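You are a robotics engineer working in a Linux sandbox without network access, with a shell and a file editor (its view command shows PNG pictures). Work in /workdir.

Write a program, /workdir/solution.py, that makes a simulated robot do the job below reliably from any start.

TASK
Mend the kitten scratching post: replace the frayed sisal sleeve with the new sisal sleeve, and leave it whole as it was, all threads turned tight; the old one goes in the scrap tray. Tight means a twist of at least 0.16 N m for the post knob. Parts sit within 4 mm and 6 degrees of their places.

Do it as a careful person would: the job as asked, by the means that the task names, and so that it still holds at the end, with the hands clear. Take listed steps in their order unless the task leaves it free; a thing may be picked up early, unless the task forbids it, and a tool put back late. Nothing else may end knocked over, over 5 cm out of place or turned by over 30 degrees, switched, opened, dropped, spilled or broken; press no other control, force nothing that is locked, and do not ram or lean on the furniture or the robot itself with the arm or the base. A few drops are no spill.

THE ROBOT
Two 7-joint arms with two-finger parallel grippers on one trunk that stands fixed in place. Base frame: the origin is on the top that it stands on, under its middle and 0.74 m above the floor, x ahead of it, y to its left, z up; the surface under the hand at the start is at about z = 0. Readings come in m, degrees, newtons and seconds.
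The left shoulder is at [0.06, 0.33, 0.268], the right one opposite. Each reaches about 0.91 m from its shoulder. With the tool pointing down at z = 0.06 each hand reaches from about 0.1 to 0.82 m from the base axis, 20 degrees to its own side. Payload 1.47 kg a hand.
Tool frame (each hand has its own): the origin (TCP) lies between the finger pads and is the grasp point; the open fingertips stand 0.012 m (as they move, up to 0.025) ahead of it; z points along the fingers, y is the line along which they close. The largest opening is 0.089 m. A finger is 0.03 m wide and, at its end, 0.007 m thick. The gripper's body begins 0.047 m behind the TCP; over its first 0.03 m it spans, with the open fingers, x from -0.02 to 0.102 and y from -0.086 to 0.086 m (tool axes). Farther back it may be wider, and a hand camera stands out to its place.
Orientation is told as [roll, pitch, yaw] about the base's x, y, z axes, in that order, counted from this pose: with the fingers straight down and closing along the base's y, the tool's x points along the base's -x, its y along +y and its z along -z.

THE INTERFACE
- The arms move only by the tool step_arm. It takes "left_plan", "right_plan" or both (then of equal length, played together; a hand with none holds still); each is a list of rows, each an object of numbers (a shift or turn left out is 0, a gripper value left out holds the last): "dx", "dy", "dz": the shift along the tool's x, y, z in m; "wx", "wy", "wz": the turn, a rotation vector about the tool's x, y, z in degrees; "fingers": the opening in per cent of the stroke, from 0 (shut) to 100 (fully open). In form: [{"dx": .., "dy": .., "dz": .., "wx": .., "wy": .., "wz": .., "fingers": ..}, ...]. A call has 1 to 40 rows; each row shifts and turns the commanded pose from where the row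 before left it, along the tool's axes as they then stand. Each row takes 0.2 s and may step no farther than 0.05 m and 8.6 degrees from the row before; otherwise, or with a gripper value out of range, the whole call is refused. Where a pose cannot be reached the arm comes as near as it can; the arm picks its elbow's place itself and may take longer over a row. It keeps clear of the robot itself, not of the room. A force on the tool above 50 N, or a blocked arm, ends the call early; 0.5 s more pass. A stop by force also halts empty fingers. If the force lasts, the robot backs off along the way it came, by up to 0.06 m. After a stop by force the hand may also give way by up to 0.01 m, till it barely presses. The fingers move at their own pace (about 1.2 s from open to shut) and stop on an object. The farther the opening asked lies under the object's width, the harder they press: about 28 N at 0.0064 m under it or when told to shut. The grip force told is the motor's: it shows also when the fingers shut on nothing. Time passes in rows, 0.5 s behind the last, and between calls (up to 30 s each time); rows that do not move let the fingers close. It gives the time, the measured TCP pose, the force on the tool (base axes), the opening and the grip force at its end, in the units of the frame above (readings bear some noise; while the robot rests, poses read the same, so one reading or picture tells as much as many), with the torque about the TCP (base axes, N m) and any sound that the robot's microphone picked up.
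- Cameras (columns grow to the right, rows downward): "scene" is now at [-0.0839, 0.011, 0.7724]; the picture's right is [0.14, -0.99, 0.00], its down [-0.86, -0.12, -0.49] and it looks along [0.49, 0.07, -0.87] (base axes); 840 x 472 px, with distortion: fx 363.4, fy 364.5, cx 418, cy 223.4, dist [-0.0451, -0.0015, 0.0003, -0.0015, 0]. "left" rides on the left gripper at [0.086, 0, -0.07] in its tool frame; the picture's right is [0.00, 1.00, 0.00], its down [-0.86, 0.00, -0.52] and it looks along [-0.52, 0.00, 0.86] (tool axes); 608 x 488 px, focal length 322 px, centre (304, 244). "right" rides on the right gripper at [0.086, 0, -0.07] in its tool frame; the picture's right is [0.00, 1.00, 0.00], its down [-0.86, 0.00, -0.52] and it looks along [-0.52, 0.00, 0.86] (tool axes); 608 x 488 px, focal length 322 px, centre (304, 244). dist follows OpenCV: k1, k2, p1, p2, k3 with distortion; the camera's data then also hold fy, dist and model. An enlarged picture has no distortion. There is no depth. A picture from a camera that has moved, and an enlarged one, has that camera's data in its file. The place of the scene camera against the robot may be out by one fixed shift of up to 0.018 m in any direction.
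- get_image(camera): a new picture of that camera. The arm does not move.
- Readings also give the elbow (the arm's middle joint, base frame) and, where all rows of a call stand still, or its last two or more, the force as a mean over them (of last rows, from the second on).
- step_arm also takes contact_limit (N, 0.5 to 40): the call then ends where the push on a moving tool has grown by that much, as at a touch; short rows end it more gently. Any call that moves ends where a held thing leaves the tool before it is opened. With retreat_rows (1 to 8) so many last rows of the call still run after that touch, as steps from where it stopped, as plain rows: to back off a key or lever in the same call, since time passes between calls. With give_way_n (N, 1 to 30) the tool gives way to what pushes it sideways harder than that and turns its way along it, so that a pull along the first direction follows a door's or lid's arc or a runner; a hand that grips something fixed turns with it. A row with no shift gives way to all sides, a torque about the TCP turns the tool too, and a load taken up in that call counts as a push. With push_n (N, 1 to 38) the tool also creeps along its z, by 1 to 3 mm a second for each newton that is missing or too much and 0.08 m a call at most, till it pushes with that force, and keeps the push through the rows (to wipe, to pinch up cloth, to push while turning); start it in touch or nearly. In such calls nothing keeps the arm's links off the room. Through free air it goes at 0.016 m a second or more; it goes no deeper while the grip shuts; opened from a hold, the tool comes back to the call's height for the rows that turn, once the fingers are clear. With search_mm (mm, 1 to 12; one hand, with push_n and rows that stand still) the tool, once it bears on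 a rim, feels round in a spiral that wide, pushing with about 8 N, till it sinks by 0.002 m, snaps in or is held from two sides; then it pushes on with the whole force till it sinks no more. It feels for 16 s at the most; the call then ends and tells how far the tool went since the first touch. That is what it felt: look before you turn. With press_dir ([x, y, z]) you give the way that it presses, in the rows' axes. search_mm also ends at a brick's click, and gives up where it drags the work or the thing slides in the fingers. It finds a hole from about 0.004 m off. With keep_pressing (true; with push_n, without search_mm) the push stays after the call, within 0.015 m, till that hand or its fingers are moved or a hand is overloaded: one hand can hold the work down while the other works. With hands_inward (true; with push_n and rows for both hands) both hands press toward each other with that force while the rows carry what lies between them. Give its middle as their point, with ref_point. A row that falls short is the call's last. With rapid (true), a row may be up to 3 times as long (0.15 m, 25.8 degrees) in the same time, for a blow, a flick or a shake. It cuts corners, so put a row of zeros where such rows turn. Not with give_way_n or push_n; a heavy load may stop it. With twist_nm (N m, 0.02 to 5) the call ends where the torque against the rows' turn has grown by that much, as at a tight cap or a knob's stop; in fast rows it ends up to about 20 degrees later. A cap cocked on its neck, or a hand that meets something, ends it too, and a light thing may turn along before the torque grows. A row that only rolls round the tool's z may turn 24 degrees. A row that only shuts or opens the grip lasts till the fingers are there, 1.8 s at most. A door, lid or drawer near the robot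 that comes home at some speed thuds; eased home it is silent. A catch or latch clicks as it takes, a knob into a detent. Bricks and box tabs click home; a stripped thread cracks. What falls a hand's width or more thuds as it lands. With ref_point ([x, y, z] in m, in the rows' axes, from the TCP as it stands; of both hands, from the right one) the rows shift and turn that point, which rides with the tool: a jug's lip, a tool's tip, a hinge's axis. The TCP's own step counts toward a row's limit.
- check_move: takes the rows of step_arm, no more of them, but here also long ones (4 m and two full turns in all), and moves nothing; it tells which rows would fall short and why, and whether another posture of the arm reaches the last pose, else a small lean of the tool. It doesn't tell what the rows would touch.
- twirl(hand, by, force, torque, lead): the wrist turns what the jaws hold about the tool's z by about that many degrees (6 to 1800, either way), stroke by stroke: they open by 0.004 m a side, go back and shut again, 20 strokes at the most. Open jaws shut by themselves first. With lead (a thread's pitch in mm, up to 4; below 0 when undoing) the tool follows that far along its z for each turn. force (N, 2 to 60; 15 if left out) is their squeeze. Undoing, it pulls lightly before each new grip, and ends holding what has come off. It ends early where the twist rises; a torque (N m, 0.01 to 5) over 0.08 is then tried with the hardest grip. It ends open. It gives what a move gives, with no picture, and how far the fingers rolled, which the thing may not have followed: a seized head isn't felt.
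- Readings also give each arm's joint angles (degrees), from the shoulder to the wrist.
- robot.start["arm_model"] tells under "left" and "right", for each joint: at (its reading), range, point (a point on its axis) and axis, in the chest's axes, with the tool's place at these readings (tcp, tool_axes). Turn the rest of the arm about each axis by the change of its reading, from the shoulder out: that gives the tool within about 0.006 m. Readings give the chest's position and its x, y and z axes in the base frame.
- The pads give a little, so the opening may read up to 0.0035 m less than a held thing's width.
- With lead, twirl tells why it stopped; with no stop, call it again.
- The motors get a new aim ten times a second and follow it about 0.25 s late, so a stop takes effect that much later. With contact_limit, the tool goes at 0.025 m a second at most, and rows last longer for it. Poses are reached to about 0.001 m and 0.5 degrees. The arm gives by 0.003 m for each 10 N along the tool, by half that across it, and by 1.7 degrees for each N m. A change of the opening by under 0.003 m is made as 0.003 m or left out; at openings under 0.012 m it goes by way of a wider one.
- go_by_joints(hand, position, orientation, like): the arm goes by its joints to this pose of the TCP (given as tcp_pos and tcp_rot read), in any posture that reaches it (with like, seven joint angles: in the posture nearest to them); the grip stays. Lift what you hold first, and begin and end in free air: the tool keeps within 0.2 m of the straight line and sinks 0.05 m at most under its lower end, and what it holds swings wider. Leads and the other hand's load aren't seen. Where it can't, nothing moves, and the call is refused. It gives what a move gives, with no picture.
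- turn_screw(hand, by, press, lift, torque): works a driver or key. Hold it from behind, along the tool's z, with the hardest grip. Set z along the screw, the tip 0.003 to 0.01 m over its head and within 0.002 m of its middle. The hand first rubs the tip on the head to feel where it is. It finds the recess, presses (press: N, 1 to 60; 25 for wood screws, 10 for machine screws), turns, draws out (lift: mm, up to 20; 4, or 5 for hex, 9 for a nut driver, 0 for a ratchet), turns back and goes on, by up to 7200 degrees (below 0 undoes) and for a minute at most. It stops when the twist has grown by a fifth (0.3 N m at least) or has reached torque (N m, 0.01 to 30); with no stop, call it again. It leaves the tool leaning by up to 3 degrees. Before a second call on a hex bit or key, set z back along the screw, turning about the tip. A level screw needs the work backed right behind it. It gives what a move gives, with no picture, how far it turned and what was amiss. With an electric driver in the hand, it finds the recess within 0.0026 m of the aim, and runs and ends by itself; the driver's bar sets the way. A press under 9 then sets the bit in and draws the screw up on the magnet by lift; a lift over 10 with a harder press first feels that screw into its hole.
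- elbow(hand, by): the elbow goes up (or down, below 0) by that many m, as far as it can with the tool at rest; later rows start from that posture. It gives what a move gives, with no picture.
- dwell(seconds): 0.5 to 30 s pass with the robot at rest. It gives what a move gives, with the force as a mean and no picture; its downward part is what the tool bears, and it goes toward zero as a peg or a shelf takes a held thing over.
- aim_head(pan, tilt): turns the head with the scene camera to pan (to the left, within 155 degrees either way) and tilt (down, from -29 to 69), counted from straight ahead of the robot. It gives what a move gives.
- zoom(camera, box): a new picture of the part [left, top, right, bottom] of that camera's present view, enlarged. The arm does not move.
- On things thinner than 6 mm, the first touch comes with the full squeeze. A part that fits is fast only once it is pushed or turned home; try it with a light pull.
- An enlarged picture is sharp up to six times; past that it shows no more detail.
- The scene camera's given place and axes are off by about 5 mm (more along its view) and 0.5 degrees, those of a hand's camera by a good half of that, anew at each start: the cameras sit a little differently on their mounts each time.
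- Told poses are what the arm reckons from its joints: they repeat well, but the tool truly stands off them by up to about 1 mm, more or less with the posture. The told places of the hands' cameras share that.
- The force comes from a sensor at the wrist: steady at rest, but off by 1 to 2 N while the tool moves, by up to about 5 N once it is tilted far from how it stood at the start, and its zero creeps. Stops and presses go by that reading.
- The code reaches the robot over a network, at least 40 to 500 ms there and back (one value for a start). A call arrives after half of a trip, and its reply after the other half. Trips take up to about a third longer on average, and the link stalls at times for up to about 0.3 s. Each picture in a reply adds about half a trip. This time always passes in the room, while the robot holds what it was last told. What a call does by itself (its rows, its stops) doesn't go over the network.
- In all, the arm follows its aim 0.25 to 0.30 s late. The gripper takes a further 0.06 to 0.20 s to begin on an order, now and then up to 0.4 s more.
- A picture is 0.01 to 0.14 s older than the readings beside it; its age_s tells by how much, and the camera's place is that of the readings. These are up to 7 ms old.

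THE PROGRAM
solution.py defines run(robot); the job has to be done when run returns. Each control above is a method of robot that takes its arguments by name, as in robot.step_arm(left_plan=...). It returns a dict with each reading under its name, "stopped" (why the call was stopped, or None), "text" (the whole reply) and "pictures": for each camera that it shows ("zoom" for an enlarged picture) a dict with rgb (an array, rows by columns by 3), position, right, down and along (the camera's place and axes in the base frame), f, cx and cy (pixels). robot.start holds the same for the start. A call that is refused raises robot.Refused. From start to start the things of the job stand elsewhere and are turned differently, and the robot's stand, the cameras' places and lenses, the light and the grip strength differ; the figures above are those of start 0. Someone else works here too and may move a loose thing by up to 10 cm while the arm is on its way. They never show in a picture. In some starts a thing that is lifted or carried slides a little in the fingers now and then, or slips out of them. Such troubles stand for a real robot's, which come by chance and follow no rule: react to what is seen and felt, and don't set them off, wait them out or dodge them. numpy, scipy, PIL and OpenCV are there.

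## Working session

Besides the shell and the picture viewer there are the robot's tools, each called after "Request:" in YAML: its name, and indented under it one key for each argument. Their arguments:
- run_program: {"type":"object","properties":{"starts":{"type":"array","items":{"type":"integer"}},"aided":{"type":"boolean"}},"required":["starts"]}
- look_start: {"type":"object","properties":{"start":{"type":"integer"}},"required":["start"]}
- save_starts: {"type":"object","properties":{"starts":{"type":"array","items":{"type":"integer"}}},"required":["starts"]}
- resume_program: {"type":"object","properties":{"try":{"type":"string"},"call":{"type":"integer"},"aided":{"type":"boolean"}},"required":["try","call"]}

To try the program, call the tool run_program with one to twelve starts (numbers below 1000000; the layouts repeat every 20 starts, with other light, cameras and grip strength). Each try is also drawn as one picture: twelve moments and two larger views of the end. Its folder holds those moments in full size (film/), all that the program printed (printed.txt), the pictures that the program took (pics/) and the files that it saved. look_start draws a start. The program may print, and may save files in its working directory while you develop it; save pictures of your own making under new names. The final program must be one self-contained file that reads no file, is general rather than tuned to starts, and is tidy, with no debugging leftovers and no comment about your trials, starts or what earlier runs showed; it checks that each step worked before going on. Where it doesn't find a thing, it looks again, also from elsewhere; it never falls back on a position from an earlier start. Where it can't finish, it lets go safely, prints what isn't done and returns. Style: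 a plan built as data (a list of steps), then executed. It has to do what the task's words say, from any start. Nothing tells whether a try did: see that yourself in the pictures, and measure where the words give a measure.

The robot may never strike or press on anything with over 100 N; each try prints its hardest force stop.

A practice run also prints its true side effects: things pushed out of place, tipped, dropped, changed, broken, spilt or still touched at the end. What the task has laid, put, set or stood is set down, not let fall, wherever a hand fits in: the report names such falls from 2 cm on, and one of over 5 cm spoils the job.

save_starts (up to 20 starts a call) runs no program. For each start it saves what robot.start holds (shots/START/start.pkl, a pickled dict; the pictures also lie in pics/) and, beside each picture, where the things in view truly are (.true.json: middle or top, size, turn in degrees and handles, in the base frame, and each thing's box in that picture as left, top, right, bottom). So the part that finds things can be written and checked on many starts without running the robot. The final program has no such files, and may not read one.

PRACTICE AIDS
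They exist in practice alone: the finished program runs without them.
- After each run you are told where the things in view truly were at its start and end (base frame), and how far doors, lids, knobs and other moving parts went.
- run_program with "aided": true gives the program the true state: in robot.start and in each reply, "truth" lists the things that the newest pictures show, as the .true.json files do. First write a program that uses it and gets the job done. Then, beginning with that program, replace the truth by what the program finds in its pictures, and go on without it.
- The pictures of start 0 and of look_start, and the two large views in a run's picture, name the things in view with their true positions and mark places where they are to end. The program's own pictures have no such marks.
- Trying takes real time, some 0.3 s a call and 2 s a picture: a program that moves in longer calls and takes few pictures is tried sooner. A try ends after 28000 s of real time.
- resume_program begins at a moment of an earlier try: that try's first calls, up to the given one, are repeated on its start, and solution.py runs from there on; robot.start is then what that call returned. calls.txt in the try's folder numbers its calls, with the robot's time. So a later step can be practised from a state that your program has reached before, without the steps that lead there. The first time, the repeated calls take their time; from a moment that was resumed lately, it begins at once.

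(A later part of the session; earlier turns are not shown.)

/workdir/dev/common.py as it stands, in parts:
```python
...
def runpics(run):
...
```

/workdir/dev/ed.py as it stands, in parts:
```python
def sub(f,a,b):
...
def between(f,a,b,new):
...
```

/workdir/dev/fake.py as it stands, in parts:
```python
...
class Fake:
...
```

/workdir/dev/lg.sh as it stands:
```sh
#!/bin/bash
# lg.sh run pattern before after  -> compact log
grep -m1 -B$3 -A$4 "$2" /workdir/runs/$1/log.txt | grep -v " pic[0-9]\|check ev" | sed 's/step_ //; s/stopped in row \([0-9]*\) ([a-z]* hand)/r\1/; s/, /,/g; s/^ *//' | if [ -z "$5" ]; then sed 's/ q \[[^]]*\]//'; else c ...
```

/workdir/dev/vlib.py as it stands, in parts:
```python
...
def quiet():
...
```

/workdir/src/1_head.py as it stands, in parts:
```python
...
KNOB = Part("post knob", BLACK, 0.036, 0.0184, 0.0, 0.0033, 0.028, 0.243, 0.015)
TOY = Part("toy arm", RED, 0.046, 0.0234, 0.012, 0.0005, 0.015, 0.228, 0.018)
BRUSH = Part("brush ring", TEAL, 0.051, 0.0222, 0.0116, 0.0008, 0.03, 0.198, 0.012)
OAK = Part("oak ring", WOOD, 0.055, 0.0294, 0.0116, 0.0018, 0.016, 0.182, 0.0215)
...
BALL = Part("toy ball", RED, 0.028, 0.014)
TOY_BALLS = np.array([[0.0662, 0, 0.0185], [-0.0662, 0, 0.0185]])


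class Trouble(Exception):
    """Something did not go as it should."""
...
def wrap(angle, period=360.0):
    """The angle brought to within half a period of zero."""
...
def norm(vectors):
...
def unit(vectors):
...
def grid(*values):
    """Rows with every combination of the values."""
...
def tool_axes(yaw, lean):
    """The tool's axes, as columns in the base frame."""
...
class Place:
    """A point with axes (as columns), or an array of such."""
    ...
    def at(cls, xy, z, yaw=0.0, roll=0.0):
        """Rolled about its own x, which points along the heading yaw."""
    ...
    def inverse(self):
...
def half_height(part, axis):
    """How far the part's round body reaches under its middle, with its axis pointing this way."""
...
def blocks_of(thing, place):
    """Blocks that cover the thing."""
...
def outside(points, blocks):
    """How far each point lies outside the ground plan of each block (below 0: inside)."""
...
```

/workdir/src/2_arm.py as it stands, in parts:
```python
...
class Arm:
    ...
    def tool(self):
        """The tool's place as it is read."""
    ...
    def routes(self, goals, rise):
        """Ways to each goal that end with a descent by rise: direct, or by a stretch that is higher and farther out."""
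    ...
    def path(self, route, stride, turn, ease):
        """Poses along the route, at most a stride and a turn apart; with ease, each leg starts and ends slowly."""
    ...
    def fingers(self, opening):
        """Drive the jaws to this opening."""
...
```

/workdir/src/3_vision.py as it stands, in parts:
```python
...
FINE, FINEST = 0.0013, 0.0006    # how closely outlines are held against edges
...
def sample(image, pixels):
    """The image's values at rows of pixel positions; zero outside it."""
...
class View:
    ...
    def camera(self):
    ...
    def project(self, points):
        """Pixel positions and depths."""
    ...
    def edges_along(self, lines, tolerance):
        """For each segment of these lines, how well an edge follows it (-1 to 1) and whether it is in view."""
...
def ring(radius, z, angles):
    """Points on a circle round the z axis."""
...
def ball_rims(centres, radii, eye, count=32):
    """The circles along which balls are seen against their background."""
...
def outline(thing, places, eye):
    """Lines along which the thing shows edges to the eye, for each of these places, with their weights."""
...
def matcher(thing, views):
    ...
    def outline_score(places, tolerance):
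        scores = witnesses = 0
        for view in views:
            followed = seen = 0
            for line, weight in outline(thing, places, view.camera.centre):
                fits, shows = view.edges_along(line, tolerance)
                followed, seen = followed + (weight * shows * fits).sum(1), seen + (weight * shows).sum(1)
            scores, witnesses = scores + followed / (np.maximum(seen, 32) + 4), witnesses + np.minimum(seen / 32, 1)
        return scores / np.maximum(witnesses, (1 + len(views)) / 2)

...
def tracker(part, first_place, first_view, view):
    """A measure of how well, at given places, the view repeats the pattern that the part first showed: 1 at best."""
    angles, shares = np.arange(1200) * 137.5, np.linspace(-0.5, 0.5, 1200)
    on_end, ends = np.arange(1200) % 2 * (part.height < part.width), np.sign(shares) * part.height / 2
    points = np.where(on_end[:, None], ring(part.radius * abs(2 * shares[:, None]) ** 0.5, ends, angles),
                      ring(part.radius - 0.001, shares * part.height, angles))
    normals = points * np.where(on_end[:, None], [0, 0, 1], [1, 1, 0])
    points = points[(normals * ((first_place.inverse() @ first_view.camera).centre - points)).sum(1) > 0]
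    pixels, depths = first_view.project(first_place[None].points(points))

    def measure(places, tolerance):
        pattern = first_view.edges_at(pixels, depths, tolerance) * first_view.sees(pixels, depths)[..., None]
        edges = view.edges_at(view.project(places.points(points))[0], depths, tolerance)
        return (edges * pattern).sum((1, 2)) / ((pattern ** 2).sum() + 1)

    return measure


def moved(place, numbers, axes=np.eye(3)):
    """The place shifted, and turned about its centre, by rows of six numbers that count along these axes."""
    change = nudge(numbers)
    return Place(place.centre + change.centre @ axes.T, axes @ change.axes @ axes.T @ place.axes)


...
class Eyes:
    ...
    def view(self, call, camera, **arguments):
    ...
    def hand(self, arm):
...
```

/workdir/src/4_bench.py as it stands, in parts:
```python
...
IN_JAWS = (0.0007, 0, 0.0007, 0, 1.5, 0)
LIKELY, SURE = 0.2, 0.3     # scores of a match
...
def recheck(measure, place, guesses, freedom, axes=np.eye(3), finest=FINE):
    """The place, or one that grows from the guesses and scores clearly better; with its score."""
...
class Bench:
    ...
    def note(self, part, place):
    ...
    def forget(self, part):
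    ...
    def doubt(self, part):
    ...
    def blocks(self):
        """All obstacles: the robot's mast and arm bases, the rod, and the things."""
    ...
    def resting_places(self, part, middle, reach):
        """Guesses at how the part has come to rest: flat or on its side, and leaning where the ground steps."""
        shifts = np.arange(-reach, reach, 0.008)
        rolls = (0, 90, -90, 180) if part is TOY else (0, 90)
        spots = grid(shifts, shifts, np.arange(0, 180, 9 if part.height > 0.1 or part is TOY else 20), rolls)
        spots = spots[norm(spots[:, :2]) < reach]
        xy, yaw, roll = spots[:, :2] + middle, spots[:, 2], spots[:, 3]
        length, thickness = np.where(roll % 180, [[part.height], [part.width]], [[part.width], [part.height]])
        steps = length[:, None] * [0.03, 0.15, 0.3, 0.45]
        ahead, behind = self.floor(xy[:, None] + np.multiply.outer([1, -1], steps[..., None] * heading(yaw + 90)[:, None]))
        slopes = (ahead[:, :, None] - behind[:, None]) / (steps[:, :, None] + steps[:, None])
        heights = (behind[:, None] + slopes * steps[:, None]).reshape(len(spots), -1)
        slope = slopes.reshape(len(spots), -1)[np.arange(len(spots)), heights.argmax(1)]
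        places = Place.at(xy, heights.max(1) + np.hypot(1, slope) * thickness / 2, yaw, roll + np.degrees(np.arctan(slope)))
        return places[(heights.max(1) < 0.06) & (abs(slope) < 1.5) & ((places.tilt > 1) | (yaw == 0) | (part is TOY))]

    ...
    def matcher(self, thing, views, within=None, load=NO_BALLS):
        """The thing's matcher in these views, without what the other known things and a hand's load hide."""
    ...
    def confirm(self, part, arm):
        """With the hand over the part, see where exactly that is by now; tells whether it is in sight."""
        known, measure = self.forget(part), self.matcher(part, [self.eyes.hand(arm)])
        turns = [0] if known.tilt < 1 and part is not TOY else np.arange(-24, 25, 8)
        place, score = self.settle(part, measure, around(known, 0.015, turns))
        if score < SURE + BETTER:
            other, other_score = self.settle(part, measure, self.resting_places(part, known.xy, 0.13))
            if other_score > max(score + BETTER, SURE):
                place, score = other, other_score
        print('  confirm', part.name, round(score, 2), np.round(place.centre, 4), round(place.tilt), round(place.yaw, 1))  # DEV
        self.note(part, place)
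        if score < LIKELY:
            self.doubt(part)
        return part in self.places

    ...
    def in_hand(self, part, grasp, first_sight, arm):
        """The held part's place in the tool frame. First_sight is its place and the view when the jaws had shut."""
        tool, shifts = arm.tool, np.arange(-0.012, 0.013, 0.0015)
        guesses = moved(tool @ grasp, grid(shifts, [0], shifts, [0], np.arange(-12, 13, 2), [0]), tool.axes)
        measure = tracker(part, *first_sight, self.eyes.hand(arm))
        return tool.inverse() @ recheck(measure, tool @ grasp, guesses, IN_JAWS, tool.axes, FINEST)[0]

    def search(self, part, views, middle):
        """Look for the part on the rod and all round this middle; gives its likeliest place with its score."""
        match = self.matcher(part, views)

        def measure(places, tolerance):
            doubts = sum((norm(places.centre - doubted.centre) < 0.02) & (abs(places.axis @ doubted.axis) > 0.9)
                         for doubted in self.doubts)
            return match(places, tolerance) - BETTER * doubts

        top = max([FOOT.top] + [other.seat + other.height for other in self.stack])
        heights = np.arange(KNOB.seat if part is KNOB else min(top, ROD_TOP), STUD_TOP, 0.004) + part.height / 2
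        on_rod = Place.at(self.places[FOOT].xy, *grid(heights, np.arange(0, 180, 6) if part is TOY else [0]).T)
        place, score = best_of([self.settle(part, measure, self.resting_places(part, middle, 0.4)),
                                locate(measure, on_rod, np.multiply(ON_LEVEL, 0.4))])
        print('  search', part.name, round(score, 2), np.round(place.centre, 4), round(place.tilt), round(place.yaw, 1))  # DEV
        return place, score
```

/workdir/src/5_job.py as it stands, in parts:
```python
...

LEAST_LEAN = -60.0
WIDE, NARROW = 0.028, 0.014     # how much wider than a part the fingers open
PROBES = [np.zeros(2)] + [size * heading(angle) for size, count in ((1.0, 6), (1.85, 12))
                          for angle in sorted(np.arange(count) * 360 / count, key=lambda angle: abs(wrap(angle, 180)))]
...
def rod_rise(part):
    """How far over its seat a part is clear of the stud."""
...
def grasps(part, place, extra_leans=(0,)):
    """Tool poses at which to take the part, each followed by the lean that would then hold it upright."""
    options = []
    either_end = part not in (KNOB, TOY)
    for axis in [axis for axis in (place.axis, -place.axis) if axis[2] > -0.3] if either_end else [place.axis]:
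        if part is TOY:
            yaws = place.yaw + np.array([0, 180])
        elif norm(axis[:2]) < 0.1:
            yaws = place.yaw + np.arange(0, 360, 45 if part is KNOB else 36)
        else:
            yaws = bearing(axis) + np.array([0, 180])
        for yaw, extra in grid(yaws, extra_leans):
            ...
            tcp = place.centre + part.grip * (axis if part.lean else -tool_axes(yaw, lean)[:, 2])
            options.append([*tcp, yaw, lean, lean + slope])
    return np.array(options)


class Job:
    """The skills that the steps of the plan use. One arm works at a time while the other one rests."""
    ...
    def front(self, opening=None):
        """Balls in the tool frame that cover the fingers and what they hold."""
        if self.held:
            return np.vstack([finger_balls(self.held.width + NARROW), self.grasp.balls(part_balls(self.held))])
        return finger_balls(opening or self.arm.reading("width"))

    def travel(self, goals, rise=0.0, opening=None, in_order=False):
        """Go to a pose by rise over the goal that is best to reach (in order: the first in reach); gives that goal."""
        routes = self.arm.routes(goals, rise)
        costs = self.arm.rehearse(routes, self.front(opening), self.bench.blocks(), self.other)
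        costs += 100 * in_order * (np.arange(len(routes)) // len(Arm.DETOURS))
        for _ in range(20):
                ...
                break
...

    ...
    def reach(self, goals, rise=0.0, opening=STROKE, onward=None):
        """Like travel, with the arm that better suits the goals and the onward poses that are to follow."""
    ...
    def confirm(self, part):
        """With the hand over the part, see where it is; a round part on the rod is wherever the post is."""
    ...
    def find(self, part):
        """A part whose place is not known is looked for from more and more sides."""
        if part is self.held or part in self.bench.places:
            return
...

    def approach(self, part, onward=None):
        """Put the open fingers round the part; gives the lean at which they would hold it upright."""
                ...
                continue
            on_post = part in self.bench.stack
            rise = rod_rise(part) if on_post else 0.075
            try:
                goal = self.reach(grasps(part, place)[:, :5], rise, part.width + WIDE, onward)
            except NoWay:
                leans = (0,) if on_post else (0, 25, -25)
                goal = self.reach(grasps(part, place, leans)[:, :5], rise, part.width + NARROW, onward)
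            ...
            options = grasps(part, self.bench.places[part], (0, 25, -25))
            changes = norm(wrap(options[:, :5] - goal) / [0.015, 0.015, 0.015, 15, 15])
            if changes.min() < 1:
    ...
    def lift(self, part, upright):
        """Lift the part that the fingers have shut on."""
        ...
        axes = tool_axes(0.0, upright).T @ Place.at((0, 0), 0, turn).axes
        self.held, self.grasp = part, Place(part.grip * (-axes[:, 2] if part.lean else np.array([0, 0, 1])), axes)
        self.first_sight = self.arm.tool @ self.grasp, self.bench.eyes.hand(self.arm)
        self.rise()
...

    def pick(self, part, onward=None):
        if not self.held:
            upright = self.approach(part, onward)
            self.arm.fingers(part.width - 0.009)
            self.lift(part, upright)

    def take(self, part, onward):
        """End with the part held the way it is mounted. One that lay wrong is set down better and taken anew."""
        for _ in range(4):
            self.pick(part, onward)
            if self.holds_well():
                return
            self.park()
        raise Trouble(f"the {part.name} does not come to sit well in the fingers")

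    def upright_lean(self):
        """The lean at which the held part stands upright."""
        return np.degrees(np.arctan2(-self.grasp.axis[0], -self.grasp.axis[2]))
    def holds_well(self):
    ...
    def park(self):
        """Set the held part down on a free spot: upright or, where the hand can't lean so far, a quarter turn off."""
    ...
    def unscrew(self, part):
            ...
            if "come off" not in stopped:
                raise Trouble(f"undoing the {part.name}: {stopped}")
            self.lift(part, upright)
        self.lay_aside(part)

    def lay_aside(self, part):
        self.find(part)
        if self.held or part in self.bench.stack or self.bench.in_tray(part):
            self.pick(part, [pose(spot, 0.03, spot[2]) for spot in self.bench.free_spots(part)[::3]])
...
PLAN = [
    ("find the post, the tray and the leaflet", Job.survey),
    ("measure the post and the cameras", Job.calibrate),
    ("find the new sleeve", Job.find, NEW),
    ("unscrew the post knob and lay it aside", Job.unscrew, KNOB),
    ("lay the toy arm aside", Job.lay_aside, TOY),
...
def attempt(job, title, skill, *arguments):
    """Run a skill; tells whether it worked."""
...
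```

Request:
run_program:
  starts: [0,9,2,3]
  aided: true

```text
start 0: the program ran to its end; ended at 730 s after 305 calls; force stops 0; side effects: none; picture: runs/017_start0/film.png
truly, at the start (base frame, m): new sisal sleeve middle [0.214, 0.248, 0.085], turned -9.0 degrees; oak ring middle [0.29, 0.07, 0.19], turned -90.0 degrees; grooming brush ring middle [0.29, 0.07, 0.213], turned -90.0 degrees; toy arm middle [0.29, 0.07, 0.248], turned -90.0 degrees; post knob middle [0.29, 0.07, 0.257], turned -90.0 degrees; frayed sisal sleeve middle [0.29, 0.07, 0.107], turned -90.0 degrees; scrap tray inside top [0.29, -0.128, 0.014], turned -90.0 degrees; kitten post foot middle [0.29, 0.07, 0.133], turned -90.0 degrees
truly, at the end (base frame, m): new sisal sleeve middle [0.29, 0.07, 0.107], turned 49.0 degrees; oak ring middle [0.291, 0.071, 0.19], turned 155.0 degrees; grooming brush ring middle [0.291, 0.071, 0.213], turned -88.0 degrees; toy arm middle [0.29, 0.069, 0.248], turned -90.0 degrees; post knob middle [0.591, -0.127, 0.017], turned -115.0 degrees; frayed sisal sleeve middle [0.29, -0.127, 0.04], turned -90.0 degrees; scrap tray inside top [0.29, -0.128, 0.014], turned -90.0 degrees
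put the toy arm back: the toy arm sits askew
screw the post knob on tight: the part has left the fingers
screw the post knob on tight: neither arm has a clear way
screw the post knob on tight: neither arm has a clear way
screw the post knob on tight: neither arm has a clear way
screw the post knob on tight: neither arm has a clear way
Not done: screw the post knob on tight; take the hands clear real 1009 s

start 9: the program ran to its end; ended at 868 s after 290 calls; force stops 0; side effects: none; picture: runs/017_start9/film.png
truly, at the start (base frame, m): new sisal sleeve middle [0.634, -0.017, 0.085], turned -119.0 degrees; oak ring middle [0.47, 0.01, 0.19], turned 180.0 degrees; grooming brush ring middle [0.47, 0.01, 0.213], turned -180.0 degrees; toy arm middle [0.47, 0.01, 0.248], turned -180.0 degrees; post knob middle [0.47, 0.01, 0.257], turned -180.0 degrees; frayed sisal sleeve middle [0.47, 0.01, 0.107], turned -180.0 degrees; scrap tray inside top [0.272, 0.01, 0.014], turned 180.0 degrees; scratching post leaflet middle [0.39, -0.331, 0.133], turned -179.0 degrees
truly, at the end (base frame, m): new sisal sleeve middle [0.47, 0.01, 0.107], turned -71.0 degrees; oak ring middle [0.471, 0.01, 0.19], turned -174.0 degrees; grooming brush ring middle [0.47, 0.01, 0.213], turned -113.0 degrees; toy arm middle [0.47, 0.01, 0.248], turned 180.0 degrees; post knob middle [0.47, 0.01, 0.257], turned 167.0 degrees; frayed sisal sleeve middle [0.281, 0.01, 0.04], turned -8.0 degrees; scrap tray inside top [0.272, 0.01, 0.014], turned -180.0 degrees
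The scratching post is mended. real 1199 s

start 2: the program ran to its end; ended at 918 s after 285 calls; force stops 0; side effects: none; picture: runs/017_start2/film.png
truly, at the start (base frame, m): new sisal sleeve middle [0.266, 0.215, 0.085], turned 178.0 degrees; oak ring middle [0.29, 0.02, 0.19], turned -90.0 degrees; grooming brush ring middle [0.29, 0.02, 0.213], turned -90.0 degrees; toy arm middle [0.29, 0.02, 0.248], turned -90.0 degrees; post knob middle [0.29, 0.02, 0.257], turned -90.0 degrees; frayed sisal sleeve middle [0.29, 0.02, 0.107], turned -90.0 degrees; scrap tray inside top [0.29, -0.178, 0.014], turned -90.0 degrees; scrap tray middle [0.29, -0.178, 0.026], turned -90.0 degrees; scratching post leaflet middle [0.56, -0.032, 0.133], turned -89.0 degrees; kitten post foot middle [0.29, 0.02, 0.133], turned -90.0 degrees
truly, at the end (base frame, m): new sisal sleeve middle [0.29, 0.019, 0.107], turned 174.0 degrees; oak ring middle [0.29, 0.021, 0.19], turned -159.0 degrees; grooming brush ring middle [0.289, 0.021, 0.213], turned -116.0 degrees; toy arm middle [0.29, 0.021, 0.248], turned -90.0 degrees; post knob middle [0.29, 0.02, 0.257], turned -103.0 degrees; frayed sisal sleeve middle [0.289, -0.177, 0.04], turned -99.0 degrees; scrap tray inside top [0.29, -0.178, 0.014], turned -90.0 degrees
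The scratching post is mended. real 1220 s

start 3: the program ran to its end; ended at 859 s after 391 calls; force stops 0; side effects: none; picture: runs/017_start3/film.png
truly, at the start (base frame, m): new sisal sleeve middle [0.219, 0.322, 0.085], turned 96.0 degrees; oak ring middle [0.24, 0.17, 0.19], turned -90.0 degrees; grooming brush ring middle [0.24, 0.17, 0.213], turned -90.0 degrees; toy arm middle [0.24, 0.17, 0.248], turned -90.0 degrees; post knob middle [0.24, 0.17, 0.257], turned -90.0 degrees; frayed sisal sleeve middle [0.24, 0.17, 0.107], turned -90.0 degrees; scrap tray inside top [0.24, -0.028, 0.014], turned -90.0 degrees; scratching post leaflet middle [0.508, 0.151, 0.133], turned -81.0 degrees; kitten post foot middle [0.24, 0.17, 0.133], turned -90.0 degrees; scrap tray middle [0.24, -0.028, 0.026], turned -90.0 degrees; mending board middle [0.24, 0.17, 0.005], turned -90.0 degrees
truly, at the end (base frame, m): new sisal sleeve middle [0.24, 0.17, 0.107], turned 110.0 degrees; oak ring middle [0.24, 0.17, 0.19], turned -43.0 degrees; grooming brush ring middle [0.24, 0.169, 0.213], turned 45.0 degrees; toy arm middle [0.421, -0.189, 0.02], turned -135.0 degrees; post knob middle [0.241, -0.152, 0.014], turned 91.0 degrees; frayed sisal sleeve middle [0.238, -0.037, 0.04], turned 82.0 degrees; scrap tray inside top [0.24, -0.028, 0.014], turned -90.0 degrees
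put the oak ring back: the part has left the fingers
put the oak ring back: the oak ring sticks on the rod
put the toy arm back: the fingers do not get round the toy arm
put the toy arm back: the fingers do not get round the toy arm
put the toy arm back: the fingers do not get round the toy arm
put the toy arm back: the fingers do not get round the toy arm
put the toy arm back: neither arm has a clear way
Not done: put the toy arm back; screw the post knob on tight; take the hands clear real 1117 s
```

```bash
cd /workdir && cat > dev/sm.sh <<'EOF'
#!/bin/bash
# sm.sh run [from-pattern] : step-level summary
sed -n "/${2:-==}/,\$p" /workdir/runs/$1/log.txt | grep -v "^   #\|^      T\|^  survey\|^  recheck\|^  calibr" | awk '!/^  over [^s]|^  over scrap/ || /MOVED/' | sed 's/^  //; s/-0\.0 /0 /g; s/ 0\.0 / 0 /g; s/ -*0\.0$/ 0/; s/  */ /g; s/confirm [a-z]* [a-z]*/c/; s/search [a-z]* [a-z]*/S/; s/\b0\././g' | cut -c1-110 | awk '/^==/{printf "\n%s:",$0; next} {printf " {%s}",$0}'; echo
EOF
dev/sm.sh 017_start0 "== put the toy"; dev/sm.sh 017_start3 "== put the oak"; grep -h MOVED runs/017*/log.txt; grep -h "over seat" runs/017*/log.txt
```

```text
== put the toy arm back 611.0: {c .61 [ .6197 -.3295 .0075] 0 .3} {seated 2.3} {c .58 [.2905 .07 .2355] 0 86.7} {put the toy arm back: the toy arm sits askew}
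== let go safely 652.3:
== put the toy arm back 655.9: {c .58 [.2905 .0704 .2355] 0 86.6} {seated .4} {c .56 [.2897 .0696 .2355] 0 90.1}
== screw the post knob on tight 686.6: {c .35 [ .5197 -.2899 .014 ] 0 -47.3} {screw the post knob on tight: the part has left the fingers}
== let go safely 708.1:
== screw the post knob on tight 710.5: {S .32 [.39 .0209 .0259] 115 88.1} {screw the post knob on tight: neither arm has a clear way}
== let go safely 716.0:
== screw the post knob on tight 719.7: {screw the post knob on tight: neither arm has a clear way}
== let go safely 719.7:
== screw the post knob on tight 721.4: {screw the post knob on tight: neither arm has a clear way}
== let go safely 721.4:
== screw the post knob on tight 723.1: {screw the post knob on tight: neither arm has a clear way}
== let go safely 723.1:
== take the hands clear 724.8: {Not done: screw the post knob on tight; take the hands clear}

== put the oak ring back 520.1: {c .51 [ .5002 -.3101 .008 ] 0 -178.4} {put the oak ring back: the part has left the fingers}
== let go safely 549.9:
== put the oak ring back 552.1: {S .33 [.2784 .129 .04 ] 0 -3.2} {c .46 [.2762 .1327 .051 ] 22 -12.6} {put the oak ring back: the oak ring sticks on the rod}
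== let go safely 598.8: {c .42 [ .5809 -.2102 .008 ] 0 -179.9}
== put the oak ring back 619.6: {c .43 [ .5802 -.2105 .008 ] 0 177.9} {seated .7}
== put the brush ring back 658.5: {c .42 [ .2813 -.2304 .015 ] 0 144.4} {seated -.4}
== put the toy arm back 712.6: {c .59 [ .42 -.1884 .0075] 0 44.7} {c .58 [ .4209 -.1885 .0075] 0 44.8} {c .62 [ .4203 -.1885 .0075] 0 44.9} {c .58 [ .421 -.1882 .0075] 0 44.9} {c .61 [ .4208 -.1886 .0075] 0 45.0} {put the toy arm back: the fingers do not get round the toy arm}
== let go safely 751.6:
== put the toy arm back 752.5: {c .56 [ .4221 -.188 .0075] 0 44.9} {c .59 [ .4214 -.189 .0075] 0 44.9} {c .56 [ .4209 -.1885 .0075] 0 44.9} {c .62 [ .421 -.1886 .0075] 0 44.9} {c .56 [ .4214 -.1883 .0075] 0 44.9} {put the toy arm back: the fingers do not get round the toy arm}
== let go safely 781.1:
== put the toy arm back 783.2: {c .61 [ .4204 -.1885 .0075] 0 44.9} {c .58 [ .4214 -.188 .0075] 0 44.8} {c .61 [ .4209 -.1885 .0075] 0 45.0} {c .56 [ .421 -.1882 .0075] 0 44.9} {c .61 [ .4214 -.1884 .0075] 0 44.9} {put the toy arm back: the fingers do not get round the toy arm}
== let go safely 818.7:
== put the toy arm back 819.5: {c .58 [ .4216 -.1884 .0075] 0 44.8} {c .63 [ .4197 -.1885 .0075] 0 44.9} {c .57 [ .4209 -.1884 .0075] 0 44.9} {c .62 [ .4206 -.1887 .0075] 0 44.9} {c .46 [ .4103 -.1727 .023 ] 90 44.8} {put the toy arm back: the fingers do not get round the toy arm}
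== let go safely 847.6:
== put the toy arm back 849.7: {put the toy arm back: neither arm has a clear way}
== let go safely 849.7:
== take the hands clear 850.6: {Not done: put the toy arm back; screw the post knob on tight; take the hands clear}
  over leaflet 0.23 0.39 -0.3 7.7 -0.0 MOVED
  over scrap tray 0.34 0.48 0.7 -2.4 -0.4 MOVED
  over scrap tray 0.28 0.45 0.2 2.1 0.2 MOVED
  over leaflet 0.24 0.39 -11.6 -3.2 -0.4 MOVED
  over post's foot 0.39 0.53 -0.2 0.9 0.3 MOVED
  over leaflet 0.11 0.40 13.8 4.0 0.1 MOVED
  over leaflet 0.23 0.37 -13.8 -4.0 -0.2 MOVED
  over leaflet 0.25 0.41 1.0 3.3 -0.6 MOVED
  over leaflet 0.23 0.44 -2.8 5.1 0.2 MOVED
  over leaflet 0.24 0.40 0.6 -5.7 0.3 MOVED
  over leaflet 0.17 0.32 7.7 2.1 -0.8 MOVED
  over seat 0.46 [-0.6 -0.1 -0.5]
  over seat 0.46 [ 0.1  0.2 -0.2]
```

```bash
cd /workdir && dev/lg.sh 017_start3 "== put the toy" 0 22 | cut -c1-150; echo; dev/lg.sh 017_start0 "== put the toy" 0 48 | cut -c1-130 | grep -v "^over"
```

```text
== put the toy arm back 712.6
#286 l t719.1 [0.4203,-0.1891,0.1003] [0.0,0.1,45.0] F [0.6,0.4,-0.4] w 0.0744 0.0 
confirm toy arm 0.59 [ 0.42   -0.1884  0.0075] 0 44.7
#288 l t720.2 [0.4201,-0.189,0.1] [0.0,-0.1,44.9] F [0.0,0.0,-0.6] w 0.0744 0.1 
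#289 l t723.9 [0.4189,-0.1882,0.0249] [0.1,-0.1,44.5] F [-0.1,0.1,-0.6] w 0.0744 0.0 
recheck 0.51 0.69 -88.3 -98.3 0.0 | 0.0 -0.0 6.0
#291 l t726.0 [0.4198,-0.1885,0.074] [0.1,-0.1,44.5] F [-0.1,0.0,-0.7] w 0.0744 0.0 
#293 l t728.4 [0.3317,-0.2873,0.1007] [0.2,0.0,50.7] F [0.1,-0.1,-0.5] w 0.0744 0.1 
confirm toy arm 0.58 [ 0.4209 -0.1885  0.0075] 0 44.8
#296 l t731.9 [0.4202,-0.1888,0.1006] [-0.2,0.1,45.1] F [-0.2,-0.2,-0.7] w 0.0744 0.1 
confirm toy arm 0.62 [ 0.4203 -0.1885  0.0075] 0 44.9
#298 l t733.2 [0.4202,-0.189,0.1004] [-0.2,0.0,45.1] F [-0.2,-0.1,-0.7] w 0.0744 0.1 
#299 l t736.8 [0.4201,-0.1888,0.0254] [-0.2,0.0,45.1] F [0.1,0.0,-0.7] w 0.0744 0.0 
recheck 0.55 0.69 -92.4 -95.2 0.0 | 0.0 0.0 1.6
#301 l t738.9 [0.4202,-0.1885,0.0731] [-0.2,0.0,45.1] F [-0.1,-0.1,-0.8] w 0.0744 0.1 

== put the toy arm back 611.0
#225 r t618.7 [0.6206,-0.3286,0.0991] [-0.2,-0.1,-179.7] F [-0.2,0.2,0.2] w 0.074 0.1 
confirm toy arm 0.61 [ 0.6197 -0.3295  0.0075] 0 0.3
#227 r t619.9 [0.6192,-0.3295,0.0991] [-0.2,-0.1,-179.7] F [0.0,0.3,-0.1] w 0.074 0.0 
#228 r t623.6 [0.6192,-0.3293,0.0257] [-0.2,-0.1,-179.7] F [-0.1,0.3,-0.2] w 0.074 0.0 
recheck 0.55 0.56 -0.0 -0.2 0.0 | 0.0 -0.0 -0.1
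#230 r t625.6 [0.6193,-0.3293,0.0261] [-0.1,-0.1,-179.7] F [-0.2,0.3,0.0] w 0.0461 22.7 
T toy arm [0.62,-0.329,0.02] -180.0 0
#232 r t628.0 [0.62,-0.3289,0.0956] [-0.2,-0.1,-179.7] F [-0.1,0.0,-0.7] w 0.0461 22.7 
T toy arm [0.62,-0.329,0.09] -180.0 0
recheck 0.74 0.74 -0.0 -0.0 -0.1 | -0.0 0.1 0.0
T toy arm [0.62,-0.329,0.089] -180.0 0
#235 r t636.0 [0.2894,0.0711,0.3114] [0.1,-0.2,-90.2] F [0.0,0.0,-0.3] w 0.0461 22.8 
T toy arm [0.29,0.071,0.305] -93.0 1
T toy arm [0.289,0.071,0.304] -93.0 1
recheck 0.31 0.44 3.0 -0.0 -1.6 | -0.0 2.9 -0.0
T toy arm [0.289,0.071,0.305] -93.0 1
#239 r t639.5 [0.2901,0.0689,0.3115] [0.0,-2.8,-90.2] F [-0.2,0.1,-0.6] w 0.0461 22.5 
T toy arm [0.29,0.069,0.305] -93.0 3
#240 r t642.0 [0.29,0.0679,0.2691] [0.0,-2.8,-90.2] F [0.0,-0.1,-0.5] w 0.0461 23.3 
T toy arm [0.29,0.068,0.262] -93.0 3
#241 r t642.9 [0.2901,0.068,0.2695] [0.0,-2.7,-90.2] F [-0.1,-0.1,-0.5] w 0.0461 22.4 
T toy arm [0.29,0.068,0.263] -93.0 3
#242 r t645.2 [0.2905,0.0701,0.256] [0.2,-2.7,-90.1] F [0.0,2.8,1.2] w 0.0461 22.5 
T grooming brush ring [0.291,0.07,0.213] -88.0 0
T toy arm [0.291,0.069,0.25] -93.0 3
#243 r t646.0 [0.2905,0.0701,0.2558] [0.2,-2.7,-90.1] F [0.1,2.8,1.1] w 0.0461 23.0 
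#244 r t647.7 [0.2908,0.0706,0.2543] [-0.1,-2.6,-90.1] F [-0.2,0.8,1.1] w 0.0461 22.8 r6: TOUCH
T oak ring [0.291,0.07,0.19] 155.0 0
T toy arm [0.291,0.07,0.248] -93.0 0
#245 r t649.2 [0.2909,0.0707,0.2543] [-0.1,-2.6,-90.1] F [-0.6,0.2,1.0] w 0.0461 22.3 r5: TOUCH
T oak ring [0.291,0.071,0.19] 155.0 0
seated 2.3
#246 r t650.7 [0.2908,0.0707,0.2542] [-0.1,-2.6,-90.1] F [-0.3,0.5,0.0] w 0.06 0.1 
#247 r t652.3 [0.2909,0.0703,0.2903] [-0.1,-2.6,-90.1] F [-0.2,0.4,-0.4] w 0.06 0.0 
```

```bash
cd /workdir && dev/lg.sh 017_start3 "search oak" 3 44 | cut -c1-120 | grep -v "^over" | awk '!/^T /||/oak/'; echo;  dev/lg.sh 017_start3 "== put the brush" 0 60 | cut -c1-120 | grep -v "^over" | awk '!/^T /||/brush/' | sed -n '8,36p'
```

```text
#196 r t560.5 [0.2669,0.0589,0.3601] [0.1,20.3,-60.1] F [-0.4,0.1,-2.0] w 0.0888 0.1 
recheck 0.33 0.41 -0.4 0.8 10.9 | 0.6 1.2 -3.2
search oak ring 0.33 [0.2784 0.129  0.04  ] 0 -3.2
#199 r t571.6 [0.2858,0.1237,0.1341] [-0.1,-25.1,140.7] F [-0.4,0.0,-1.7] w 0.0688 0.1 
recheck 0.24 0.46 2.4 -1.9 11.0 | 12.2 18.3 -11.7
confirm oak ring 0.46 [0.2762 0.1327 0.051 ] 22 -12.6
#201 r t572.7 [0.2827,0.127,0.1347] [-0.2,-21.9,140.5] F [-0.1,0.0,-1.9] w 0.0688 0.1 
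#202 r t576.0 [0.2827,0.1276,0.071] [-0.2,-21.9,140.6] F [-0.1,-0.3,-1.7] w 0.0688 0.1 
recheck 0.32 0.34 1.4 -1.9 0.0 | 0.0 -0.0 2.0
#204 r t577.5 [0.2826,0.1277,0.0714] [-0.2,-21.9,140.6] F [-0.3,0.0,-1.2] w 0.058 26.4 
T oak ring [0.278,0.132,0.052] 79.0 147
#206 r t579.2 [0.2829,0.1282,0.1062] [-0.2,-21.9,140.6] F [-0.2,-0.3,-1.8] w 0.058 25.7 
T oak ring [0.278,0.132,0.087] 79.0 147
recheck 0.81 0.81 0.8 0.0 -0.8 | 0.0 1.0 0.0
#209 r t586.6 [0.24,0.1698,0.317] [0.3,0.1,-90.2] F [-0.2,0.6,-0.7] w 0.058 26.1 
T oak ring [0.24,0.171,0.297] -148.0 169
T oak ring [0.24,0.171,0.296] -148.0 169
recheck 0.42 0.49 1.8 0.0 -0.9 | -0.0 2.6 0.0
T oak ring [0.239,0.171,0.297] -148.0 169
#213 r t590.0 [0.2397,0.1699,0.3168] [0.2,0.1,-90.2] F [-0.4,0.3,-0.9] w 0.058 25.3 
#214 r t592.4 [0.2395,0.1699,0.2744] [-0.3,-0.1,-90.2] F [0.1,0.6,-1.1] w 0.058 25.9 
T oak ring [0.239,0.171,0.254] -148.0 169
#215 r t593.2 [0.2397,0.1698,0.2746] [-0.3,0.0,-90.2] F [0.0,0.6,-1.0] w 0.058 26.1 
T oak ring [0.239,0.171,0.255] -148.0 169
#216 r t595.5 [0.2399,0.1695,0.2605] [0.2,0.0,-90.2] F [-0.4,-0.6,-0.4] w 0.058 26.4 
T oak ring [0.24,0.171,0.241] -148.0 169
#217 r t596.5 [0.2403,0.1691,0.258] [-0.1,0.0,-90.3] F [-0.2,-0.4,-0.4] w 0.058 26.0 r3: TOUCH
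T oak ring [0.24,0.171,0.238] -148.0 169
#218 r t597.5 [0.2403,0.1691,0.2579] [-0.1,0.0,-90.3] F [-0.5,-0.5,-0.4] w 0.058 25.8 r3: TOUCH
#219 r t598.8 [0.2403,0.1691,0.2578] [-0.1,0.0,-90.3] F [-0.5,-0.2,-0.3] w 0.058 26.1 r4: TOUCH
T oak ring [0.24,0.171,0.238] -148.0 170
put the oak ring back: the oak ring sticks on the rod
== let go safely 598.8
#220 r t601.1 [0.2407,0.169,0.3223] [-0.1,0.0,-90.3] F [-0.3,0.5,-0.9] w 0.058 26.3 

recheck 0.45 0.45 0.4 -0.1 0.0 | -0.0 0.0 -0.7
#265 l t686.0 [0.2814,-0.2305,0.0272] [-0.1,-0.1,-35.7] F [-0.3,-0.2,-0.2] w 0.0532 26.3 
T grooming brush ring [0.281,-0.23,0.015] -81.0 0
#267 l t688.4 [0.2819,-0.2305,0.0958] [-0.1,0.0,-35.6] F [0.1,0.0,-1.1] w 0.0532 25.8 
T grooming brush ring [0.281,-0.23,0.084] -81.0 0
recheck 0.70 0.74 1.1 0.0 -0.7 | -0.0 -0.1 -0.0
T grooming brush ring [0.281,-0.23,0.083] -81.0 0
#270 l t695.2 [0.2391,0.1696,0.3134] [-0.1,0.2,89.8] F [-0.2,0.0,-1.1] w 0.0532 26.0 
T grooming brush ring [0.24,0.169,0.302] 45.0 0
T grooming brush ring [0.239,0.169,0.302] 45.0 0
recheck 0.54 0.64 1.1 -0.0 -1.4 | -0.0 0.6 -0.0
#274 l t698.4 [0.24,0.1703,0.3131] [-0.1,0.1,89.7] F [-0.2,-0.2,-1.1] w 0.0532 26.1 
T grooming brush ring [0.24,0.169,0.301] 45.0 0
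#275 l t700.8 [0.2398,0.1698,0.2722] [-0.1,0.1,89.7] F [-0.1,-0.1,-1.0] w 0.0532 26.3 
T grooming brush ring [0.24,0.169,0.261] 45.0 0
#276 l t701.6 [0.2398,0.1698,0.2721] [-0.1,0.1,89.7] F [-0.1,0.0,-0.9] w 0.0532 26.6 
T grooming brush ring [0.24,0.169,0.26] 45.0 0
#277 l t703.8 [0.24,0.1702,0.2575] [-0.1,0.1,89.7] F [-0.3,-0.1,-0.8] w 0.0532 25.8 
T grooming brush ring [0.24,0.17,0.246] 45.0 0
#278 l t705.6 [0.2398,0.1702,0.2312] [0.0,0.1,89.7] F [-0.2,-0.2,-1.0] w 0.0532 25.9 
T grooming brush ring [0.24,0.169,0.22] 45.0 0
#279 l t707.9 [0.2398,0.1701,0.2247] [-0.2,-0.1,89.7] F [-0.6,0.4,0.2] w 0.0532 26.5 r9: TOUCH
T grooming brush ring [0.24,0.169,0.213] 45.0 0
#280 l t709.2 [0.2398,0.1702,0.2246] [-0.2,-0.1,89.7] F [-0.4,0.2,-0.5] w 0.0532 26.4 r4: TOUCH
seated -0.4
#281 l t710.4 [0.2398,0.1701,0.2246] [-0.2,-0.1,89.7] F [-0.3,0.0,-0.9] w 0.0652 0.0 
#282 l t712.6 [0.2402,0.1704,0.2883] [-0.2,-0.1,89.7] F [-0.2,-0.1,-0.8] w 0.0652 0.1 
== put the toy arm back 712.6
#286 l t719.1 [0.4203,-0.1891,0.1003] [0.0,0.1,45.0] F [0.6,0.4,-0.4] w 0.0744 0.0 
```

```bash
cd /workdir && dev/lg.sh 017_start0 "== screw the" 0 30 | cut -c1-140 | sed -n '9,22p'; cat > dev/show.py <<'EOF'
# show.py run tag-substring [first count] -> /tmp/m.png
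import sys; sys.path.insert(0,'/workdir/dev')
from common import *
L=runpics(sys.argv[1]); I=[i for i,e in enumerate(L) if sys.argv[2] in e['tag']] if not sys.argv[2][0].isdigit() else list(map(int,sys.argv[2].split(',')))
if len(sys.argv)>3: I=I[int(sys.argv[3]):][:int(sys.argv[4])]
print(I); ims=[cv2.imread(L[i]['file']) for i in I[:6]]; ims=[cv2.resize(im,(608,488)) for im in ims]
while len(ims)>3 and len(ims)%3: ims.append(0*ims[0])
cv2.imwrite('/tmp/m.png',np.vstack([np.hstack(ims[i:i+3]) for i in range(0,len(ims),3)]))
EOF
python3 dev/show.py 017_start0 "find post knob"
```

```text
T post knob [0.521,-0.289,0.076] -45.0 0
recheck 0.75 0.77 -1.2 -0.0 0.8 | 0.0 -1.0 0.0
#291 r t708.1 [0.5132,-0.2809,0.33] [0.2,0.1,-136.3] F [0.0,0.4,-0.2] w 0.0272 0.1 r12: the held thing left the tool heard: thud
T post knob [0.567,-0.145,0.024] -95.0 115
screw the post knob on tight: the part has left the fingers
== let go safely 708.1
#292 r t709.6 [0.5131,-0.2807,0.3301] [0.2,0.1,-136.3] F [0.2,0.3,-0.4] w 0.0571 0.1 
T post knob [0.591,-0.127,0.017] -115.0 180
#293 r t710.5 [0.5132,-0.2807,0.3301] [0.2,0.1,-136.3] F [0.1,0.4,-0.2] w 0.0571 0.1 
== screw the post knob on tight 710.5
#295 r t713.1 [0.5131,-0.2208,0.3605] [0.1,20.1,-119.9] F [-0.1,0.4,-0.2] w 0.0887 0.0 
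#298 r t716.0 [0.5128,-0.3418,0.3595] [0.0,20.1,-120.0] F [-0.2,0.5,0.0] w 0.0887 0.0 
recheck 0.32 0.36 -0.5 0.1 -0.2 | -2.2 -2.0 3.3
[99, 100]
```

View /tmp/m.png

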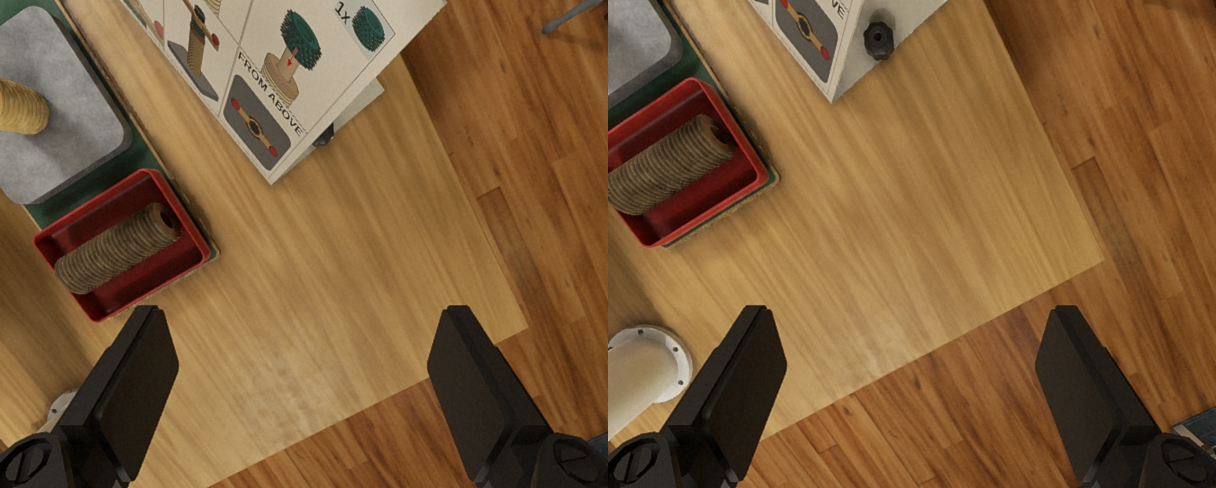

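```bash
cd /workdir && python3 - <<'EOF'
import sys; sys.path.insert(0,'dev')
from common import *
L=runpics('017_start0'); im=cv2.imread(L[100]['file'])[10:70,240:300]
a=cv2.resize(np.clip(im*2.,0,255).astype(np.uint8),(400,400),interpolation=cv2.INTER_CUBIC)
i=[i for i,e in enumerate(L) if e['tag']=='confirm post knob'][-1]
b=cv2.imread(L[i]['file']); b=cv2.resize(np.clip(b[70:230,224:384]*2.,0,255).astype(np.uint8),(400,400),interpolation=cv2.INTER_CUBIC)
cv2.imwrite('/tmp/m.png',np.hstack([a,b]))
EOF
```

```text
(no output)
```

View /tmp/m.png

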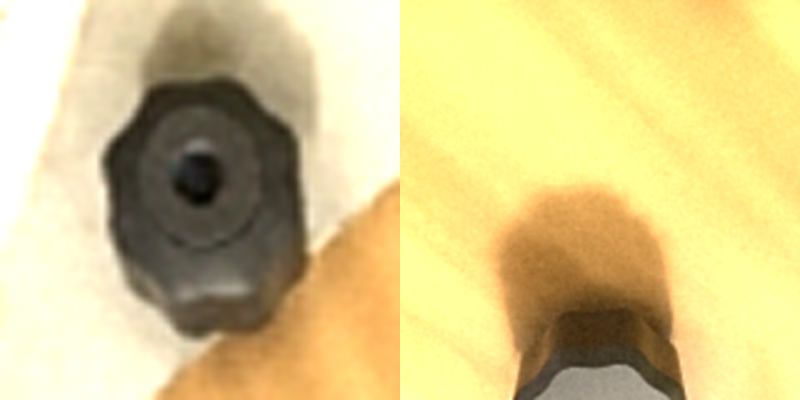

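```bash
cd /workdir
cat > /tmp/e3.py <<'EOF'
import sys; sys.path.insert(0,'/workdir/dev')
from ed import *
H,A,V,B,J='src/1_head.py','src/2_arm.py','src/3_vision.py','src/4_bench.py','src/5_job.py'
between(V,"            followed = seen = 0\n","        return scores / np.maximum(witnesses",'''            followed = seen = whole = 0
            for line, weight in outline(thing, places, view.camera.centre):
                fits, shows = view.edges_along(line, tolerance)
                followed, seen = followed + (weight * shows * fits).sum(1), seen + (weight * shows).sum(1)
                whole = whole + np.broadcast_to(weight, shows.shape).sum(1)
            enough = np.maximum(32, 0.6 * whole)
            scores = scores + followed / (np.maximum(seen, enough) + 4)
            witnesses = witnesses + np.minimum(seen / enough, 1)
''')
sub(V,'''    points = points[(normals * ((first_place.inverse() @ first_view.camera).centre - points)).sum(1) > 0]
''','''    eye = (first_place.inverse() @ first_view.camera).centre
    points = points[(normals * (eye - points)).sum(1) > 0]
    if part is TOY:
        points = np.vstack([points, *ball_rims(TOY_BALLS, [BALL.radius] * 2, eye, 100)])
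''')
sub(V,"def moved(",'''def knob_as_seen(place, view):
    """The knob's place, turned over if need be: the end with the dark hole is its underside."""
    facing = unit(view.camera.centre - place.centre) @ place.axis
    circles = [ring(radius, np.sign(facing) * KNOB.height / 2, np.arange(0, 360, 30)) for radius in (0.0015, 0.008)]
    middle, round_it = np.median(sample(view.tones, view.project(place.points(np.array(circles)))[0])[..., 0], 1)
    print('  hole %.2f facing %.2f' % (round_it - middle, facing))  # DEV
    if abs(facing) > 0.35 and (round_it - middle > 0.25) == (facing > 0):
        return place @ Place.at((0, 0), 0, roll=180)
    return place


def moved(''')
sub(B,'''        known, measure = self.forget(part), self.matcher(part, [self.eyes.hand(arm)])
''','''        known, view = self.forget(part), self.eyes.hand(arm)
        measure = self.matcher(part, [view])
''')
sub(B,'''        self.note(part, place)
        if score < LIKELY:''','''        self.note(part, knob_as_seen(place, view) if part is KNOB else place)
        if score < LIKELY:''')
between(B,"        tool, shifts = arm.tool,","    def search(",'''        place, shifts = arm.tool @ grasp, np.arange(-0.012, 0.013, 0.0015)
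        turns = np.arange(-9, 10, 3) if part is TOY else [0]
        guesses = moved(place, grid(shifts, [0], shifts, [0], np.arange(-12, 13, 2), turns), place.axes)
        measure, freedom = tracker(part, *first_sight, self.eyes.hand(arm)), (*IN_JAWS[:5], 1.5 * (part is TOY))
        return arm.tool.inverse() @ recheck(measure, place, guesses, freedom, place.axes, FINEST)[0]

''')
sub(B,"rolls = (0, 90, -90, 180) if part is TOY else (0, 90)","rolls = (0, TOY_ON_SIDE, -TOY_ON_SIDE) if part is TOY else (0, 90)")
sub(H,"TOY_BALLS = np.array([[0.0662, 0, 0.0185], [-0.0662, 0, 0.0185]])\n","TOY_BALLS = np.array([[0.0662, 0, 0.0185], [-0.0662, 0, 0.0185]])\nTOY_ON_SIDE = 121.0     # its tilt when it lies on both balls and the rim of its hub\n")
sub(J,'''            options.append([*tcp, yaw, lean, lean + slope])''','''            if lean and not part.lean:
                tips_reach = FINGER_TIP @ abs(tool_axes(yaw, lean)[2])
                tcp[2] = max(tcp[2], place.z - half_height(part, axis) + tips_reach)
            options.append([*tcp, yaw, lean, lean + slope])''')
sub(J,"LEAST_LEAN = -60.0\n","LEAST_LEAN = -60.0\nFINGER_TIP = np.array([0.015, 0.0, 0.026])      # its corner in the tool frame\n")
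sub(J,'''        self.held, self.grasp = part, Place(part.grip * (-axes[:, 2] if part.lean else np.array([0, 0, 1])), axes)
''','''        self.held, self.grasp = part, Place((self.arm.tool.inverse() @ place).centre * [1, 0, 1], axes)
''')
sub(J,'''                raise Trouble(f"undoing the {part.name}: {stopped}")
''','''                raise Trouble(f"undoing the {part.name}: {stopped}")
            self.bench.note(part, Place.at(self.arm.tool.xy, self.arm.tool.z - part.grip))
''')
between(J,"    def pick(","    def upright_lean(",'''    def pick(self, part, onward=None):
        """Take the part up; tells whether it lay level, so that its place in the fingers is well known."""
        upright = self.approach(part, onward)
        level = abs(wrap(self.bench.places[part].tilt, 90)) < 3
        self.arm.fingers(part.width - 0.009)
        self.lift(part, upright)
        return level

    def take(self, part, onward):
        """End with the part held the way it is mounted. One that lay wrong is set down better and taken anew."""
        for _ in range(6):
            if self.pick(part, onward) and self.holds_well():
                return
            self.park()
        raise Trouble(f"the {part.name} does not come to sit well in the fingers")

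''')
sub(J,"if self.held or part in self.bench.stack or","if part in self.bench.stack or")
sub(J,"        if part is self.held or part in self.bench.places:","        if part in self.bench.places:")
between(J,"            on_post = part in self.bench.stack\n","            changes = ",'''            on_post = part in self.bench.stack
            goal = self.reach_over(part, onward)
            if goal is None or not self.confirm(part):
                continue
            options = grasps(part, self.bench.places[part], EXTRA_LEANS)
''')
sub(J,"    def approach(",'''    def reach_over(self, part, onward):
        """Bring a hand over the part, in a tight place with less opening and more lean; gives the grasp pose or None."""
        on_post = part in self.bench.stack
        for leans, margin in (((0,), WIDE), ((0,) if on_post else EXTRA_LEANS, NARROW)):
            goals = grasps(part, self.bench.places[part], leans)[:, :5]
            try:
                return self.reach(goals, rod_rise(part) if on_post else 0.075, part.width + margin, onward)
            except NoWay:
                continue
        print('  NOWAY', part.name)  # DEV
        self.bench.doubt(part)
        return None

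    def approach(''')
sub(J,"WIDE, NARROW =","EXTRA_LEANS = (0, 25, -25)\nWIDE, NARROW =")
sub(J,'''        costs += 100 *''','''        if self.held:
            costs += (norm(np.diff(routes[..., :3], axis=1)) * (2 + 5 * (routes[:, 1:, 2] + routes[:, :-1, 2]))).sum(1)
        costs += 100 *''')
sub(J,'''(in order: the first in reach); gives that goal."""''','''(in order: the first in reach); gives that goal.

        A part is carried on a way that is short and low.
        """''')
EOF
python3 /tmp/e3.py && cat > dev/parks.py <<'EOF'
exec(open('/workdir/dev/fake.py').read())
ims=[]
for st in map(int,sys.argv[1:]):
    f=Fake(st); job=Job(f)
    with quiet() as b:
        ok=[attempt(job,*s) for s in PLAN[:7]]
    im=np.full((400,400,3),255,np.uint8); X,Y=np.meshgrid(np.linspace(.85,-.15,400),np.linspace(.6,-.4,400),indexing='ij')
    B=job.bench.blocks(); h=((outside(np.dstack([X,Y]),B)<0)*B[:,-1]).max(-1); im[h>0]=np.clip(200-1500*h[h>0],30,255)[:,None]
    for p,c in zip((KNOB,TOY,BRUSH,OAK),((255,0,0),(0,0,255),(160,160,0),(0,140,255))): im[(outside(np.dstack([X,Y]),blocks_of(p,job.bench.places[p]))<0).any(-1)]=c
    with quiet() as b2: ok+=[attempt(job,*s) for s in PLAN[7:]]
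    cv2.putText(im,'%d %s %d'%(st,all(ok),f.now['t']),(5,20),0,.6,(0,0,0)); ims.append(im[:,:])
cv2.imwrite('/tmp/p%s.png'%sys.argv[1],np.hstack(ims))
EOF
export OMP_NUM_THREADS=1; (python3 dev/parks.py 0 1 2 3 &  python3 dev/parks.py 4 5 6 9; wait); python3 -c "
import cv2,numpy as np; cv2.imwrite('/tmp/m.png',np.vstack([cv2.imread('/tmp/p%d.png'%i) for i in (0,4)]))"
```

```text
(no output)
```

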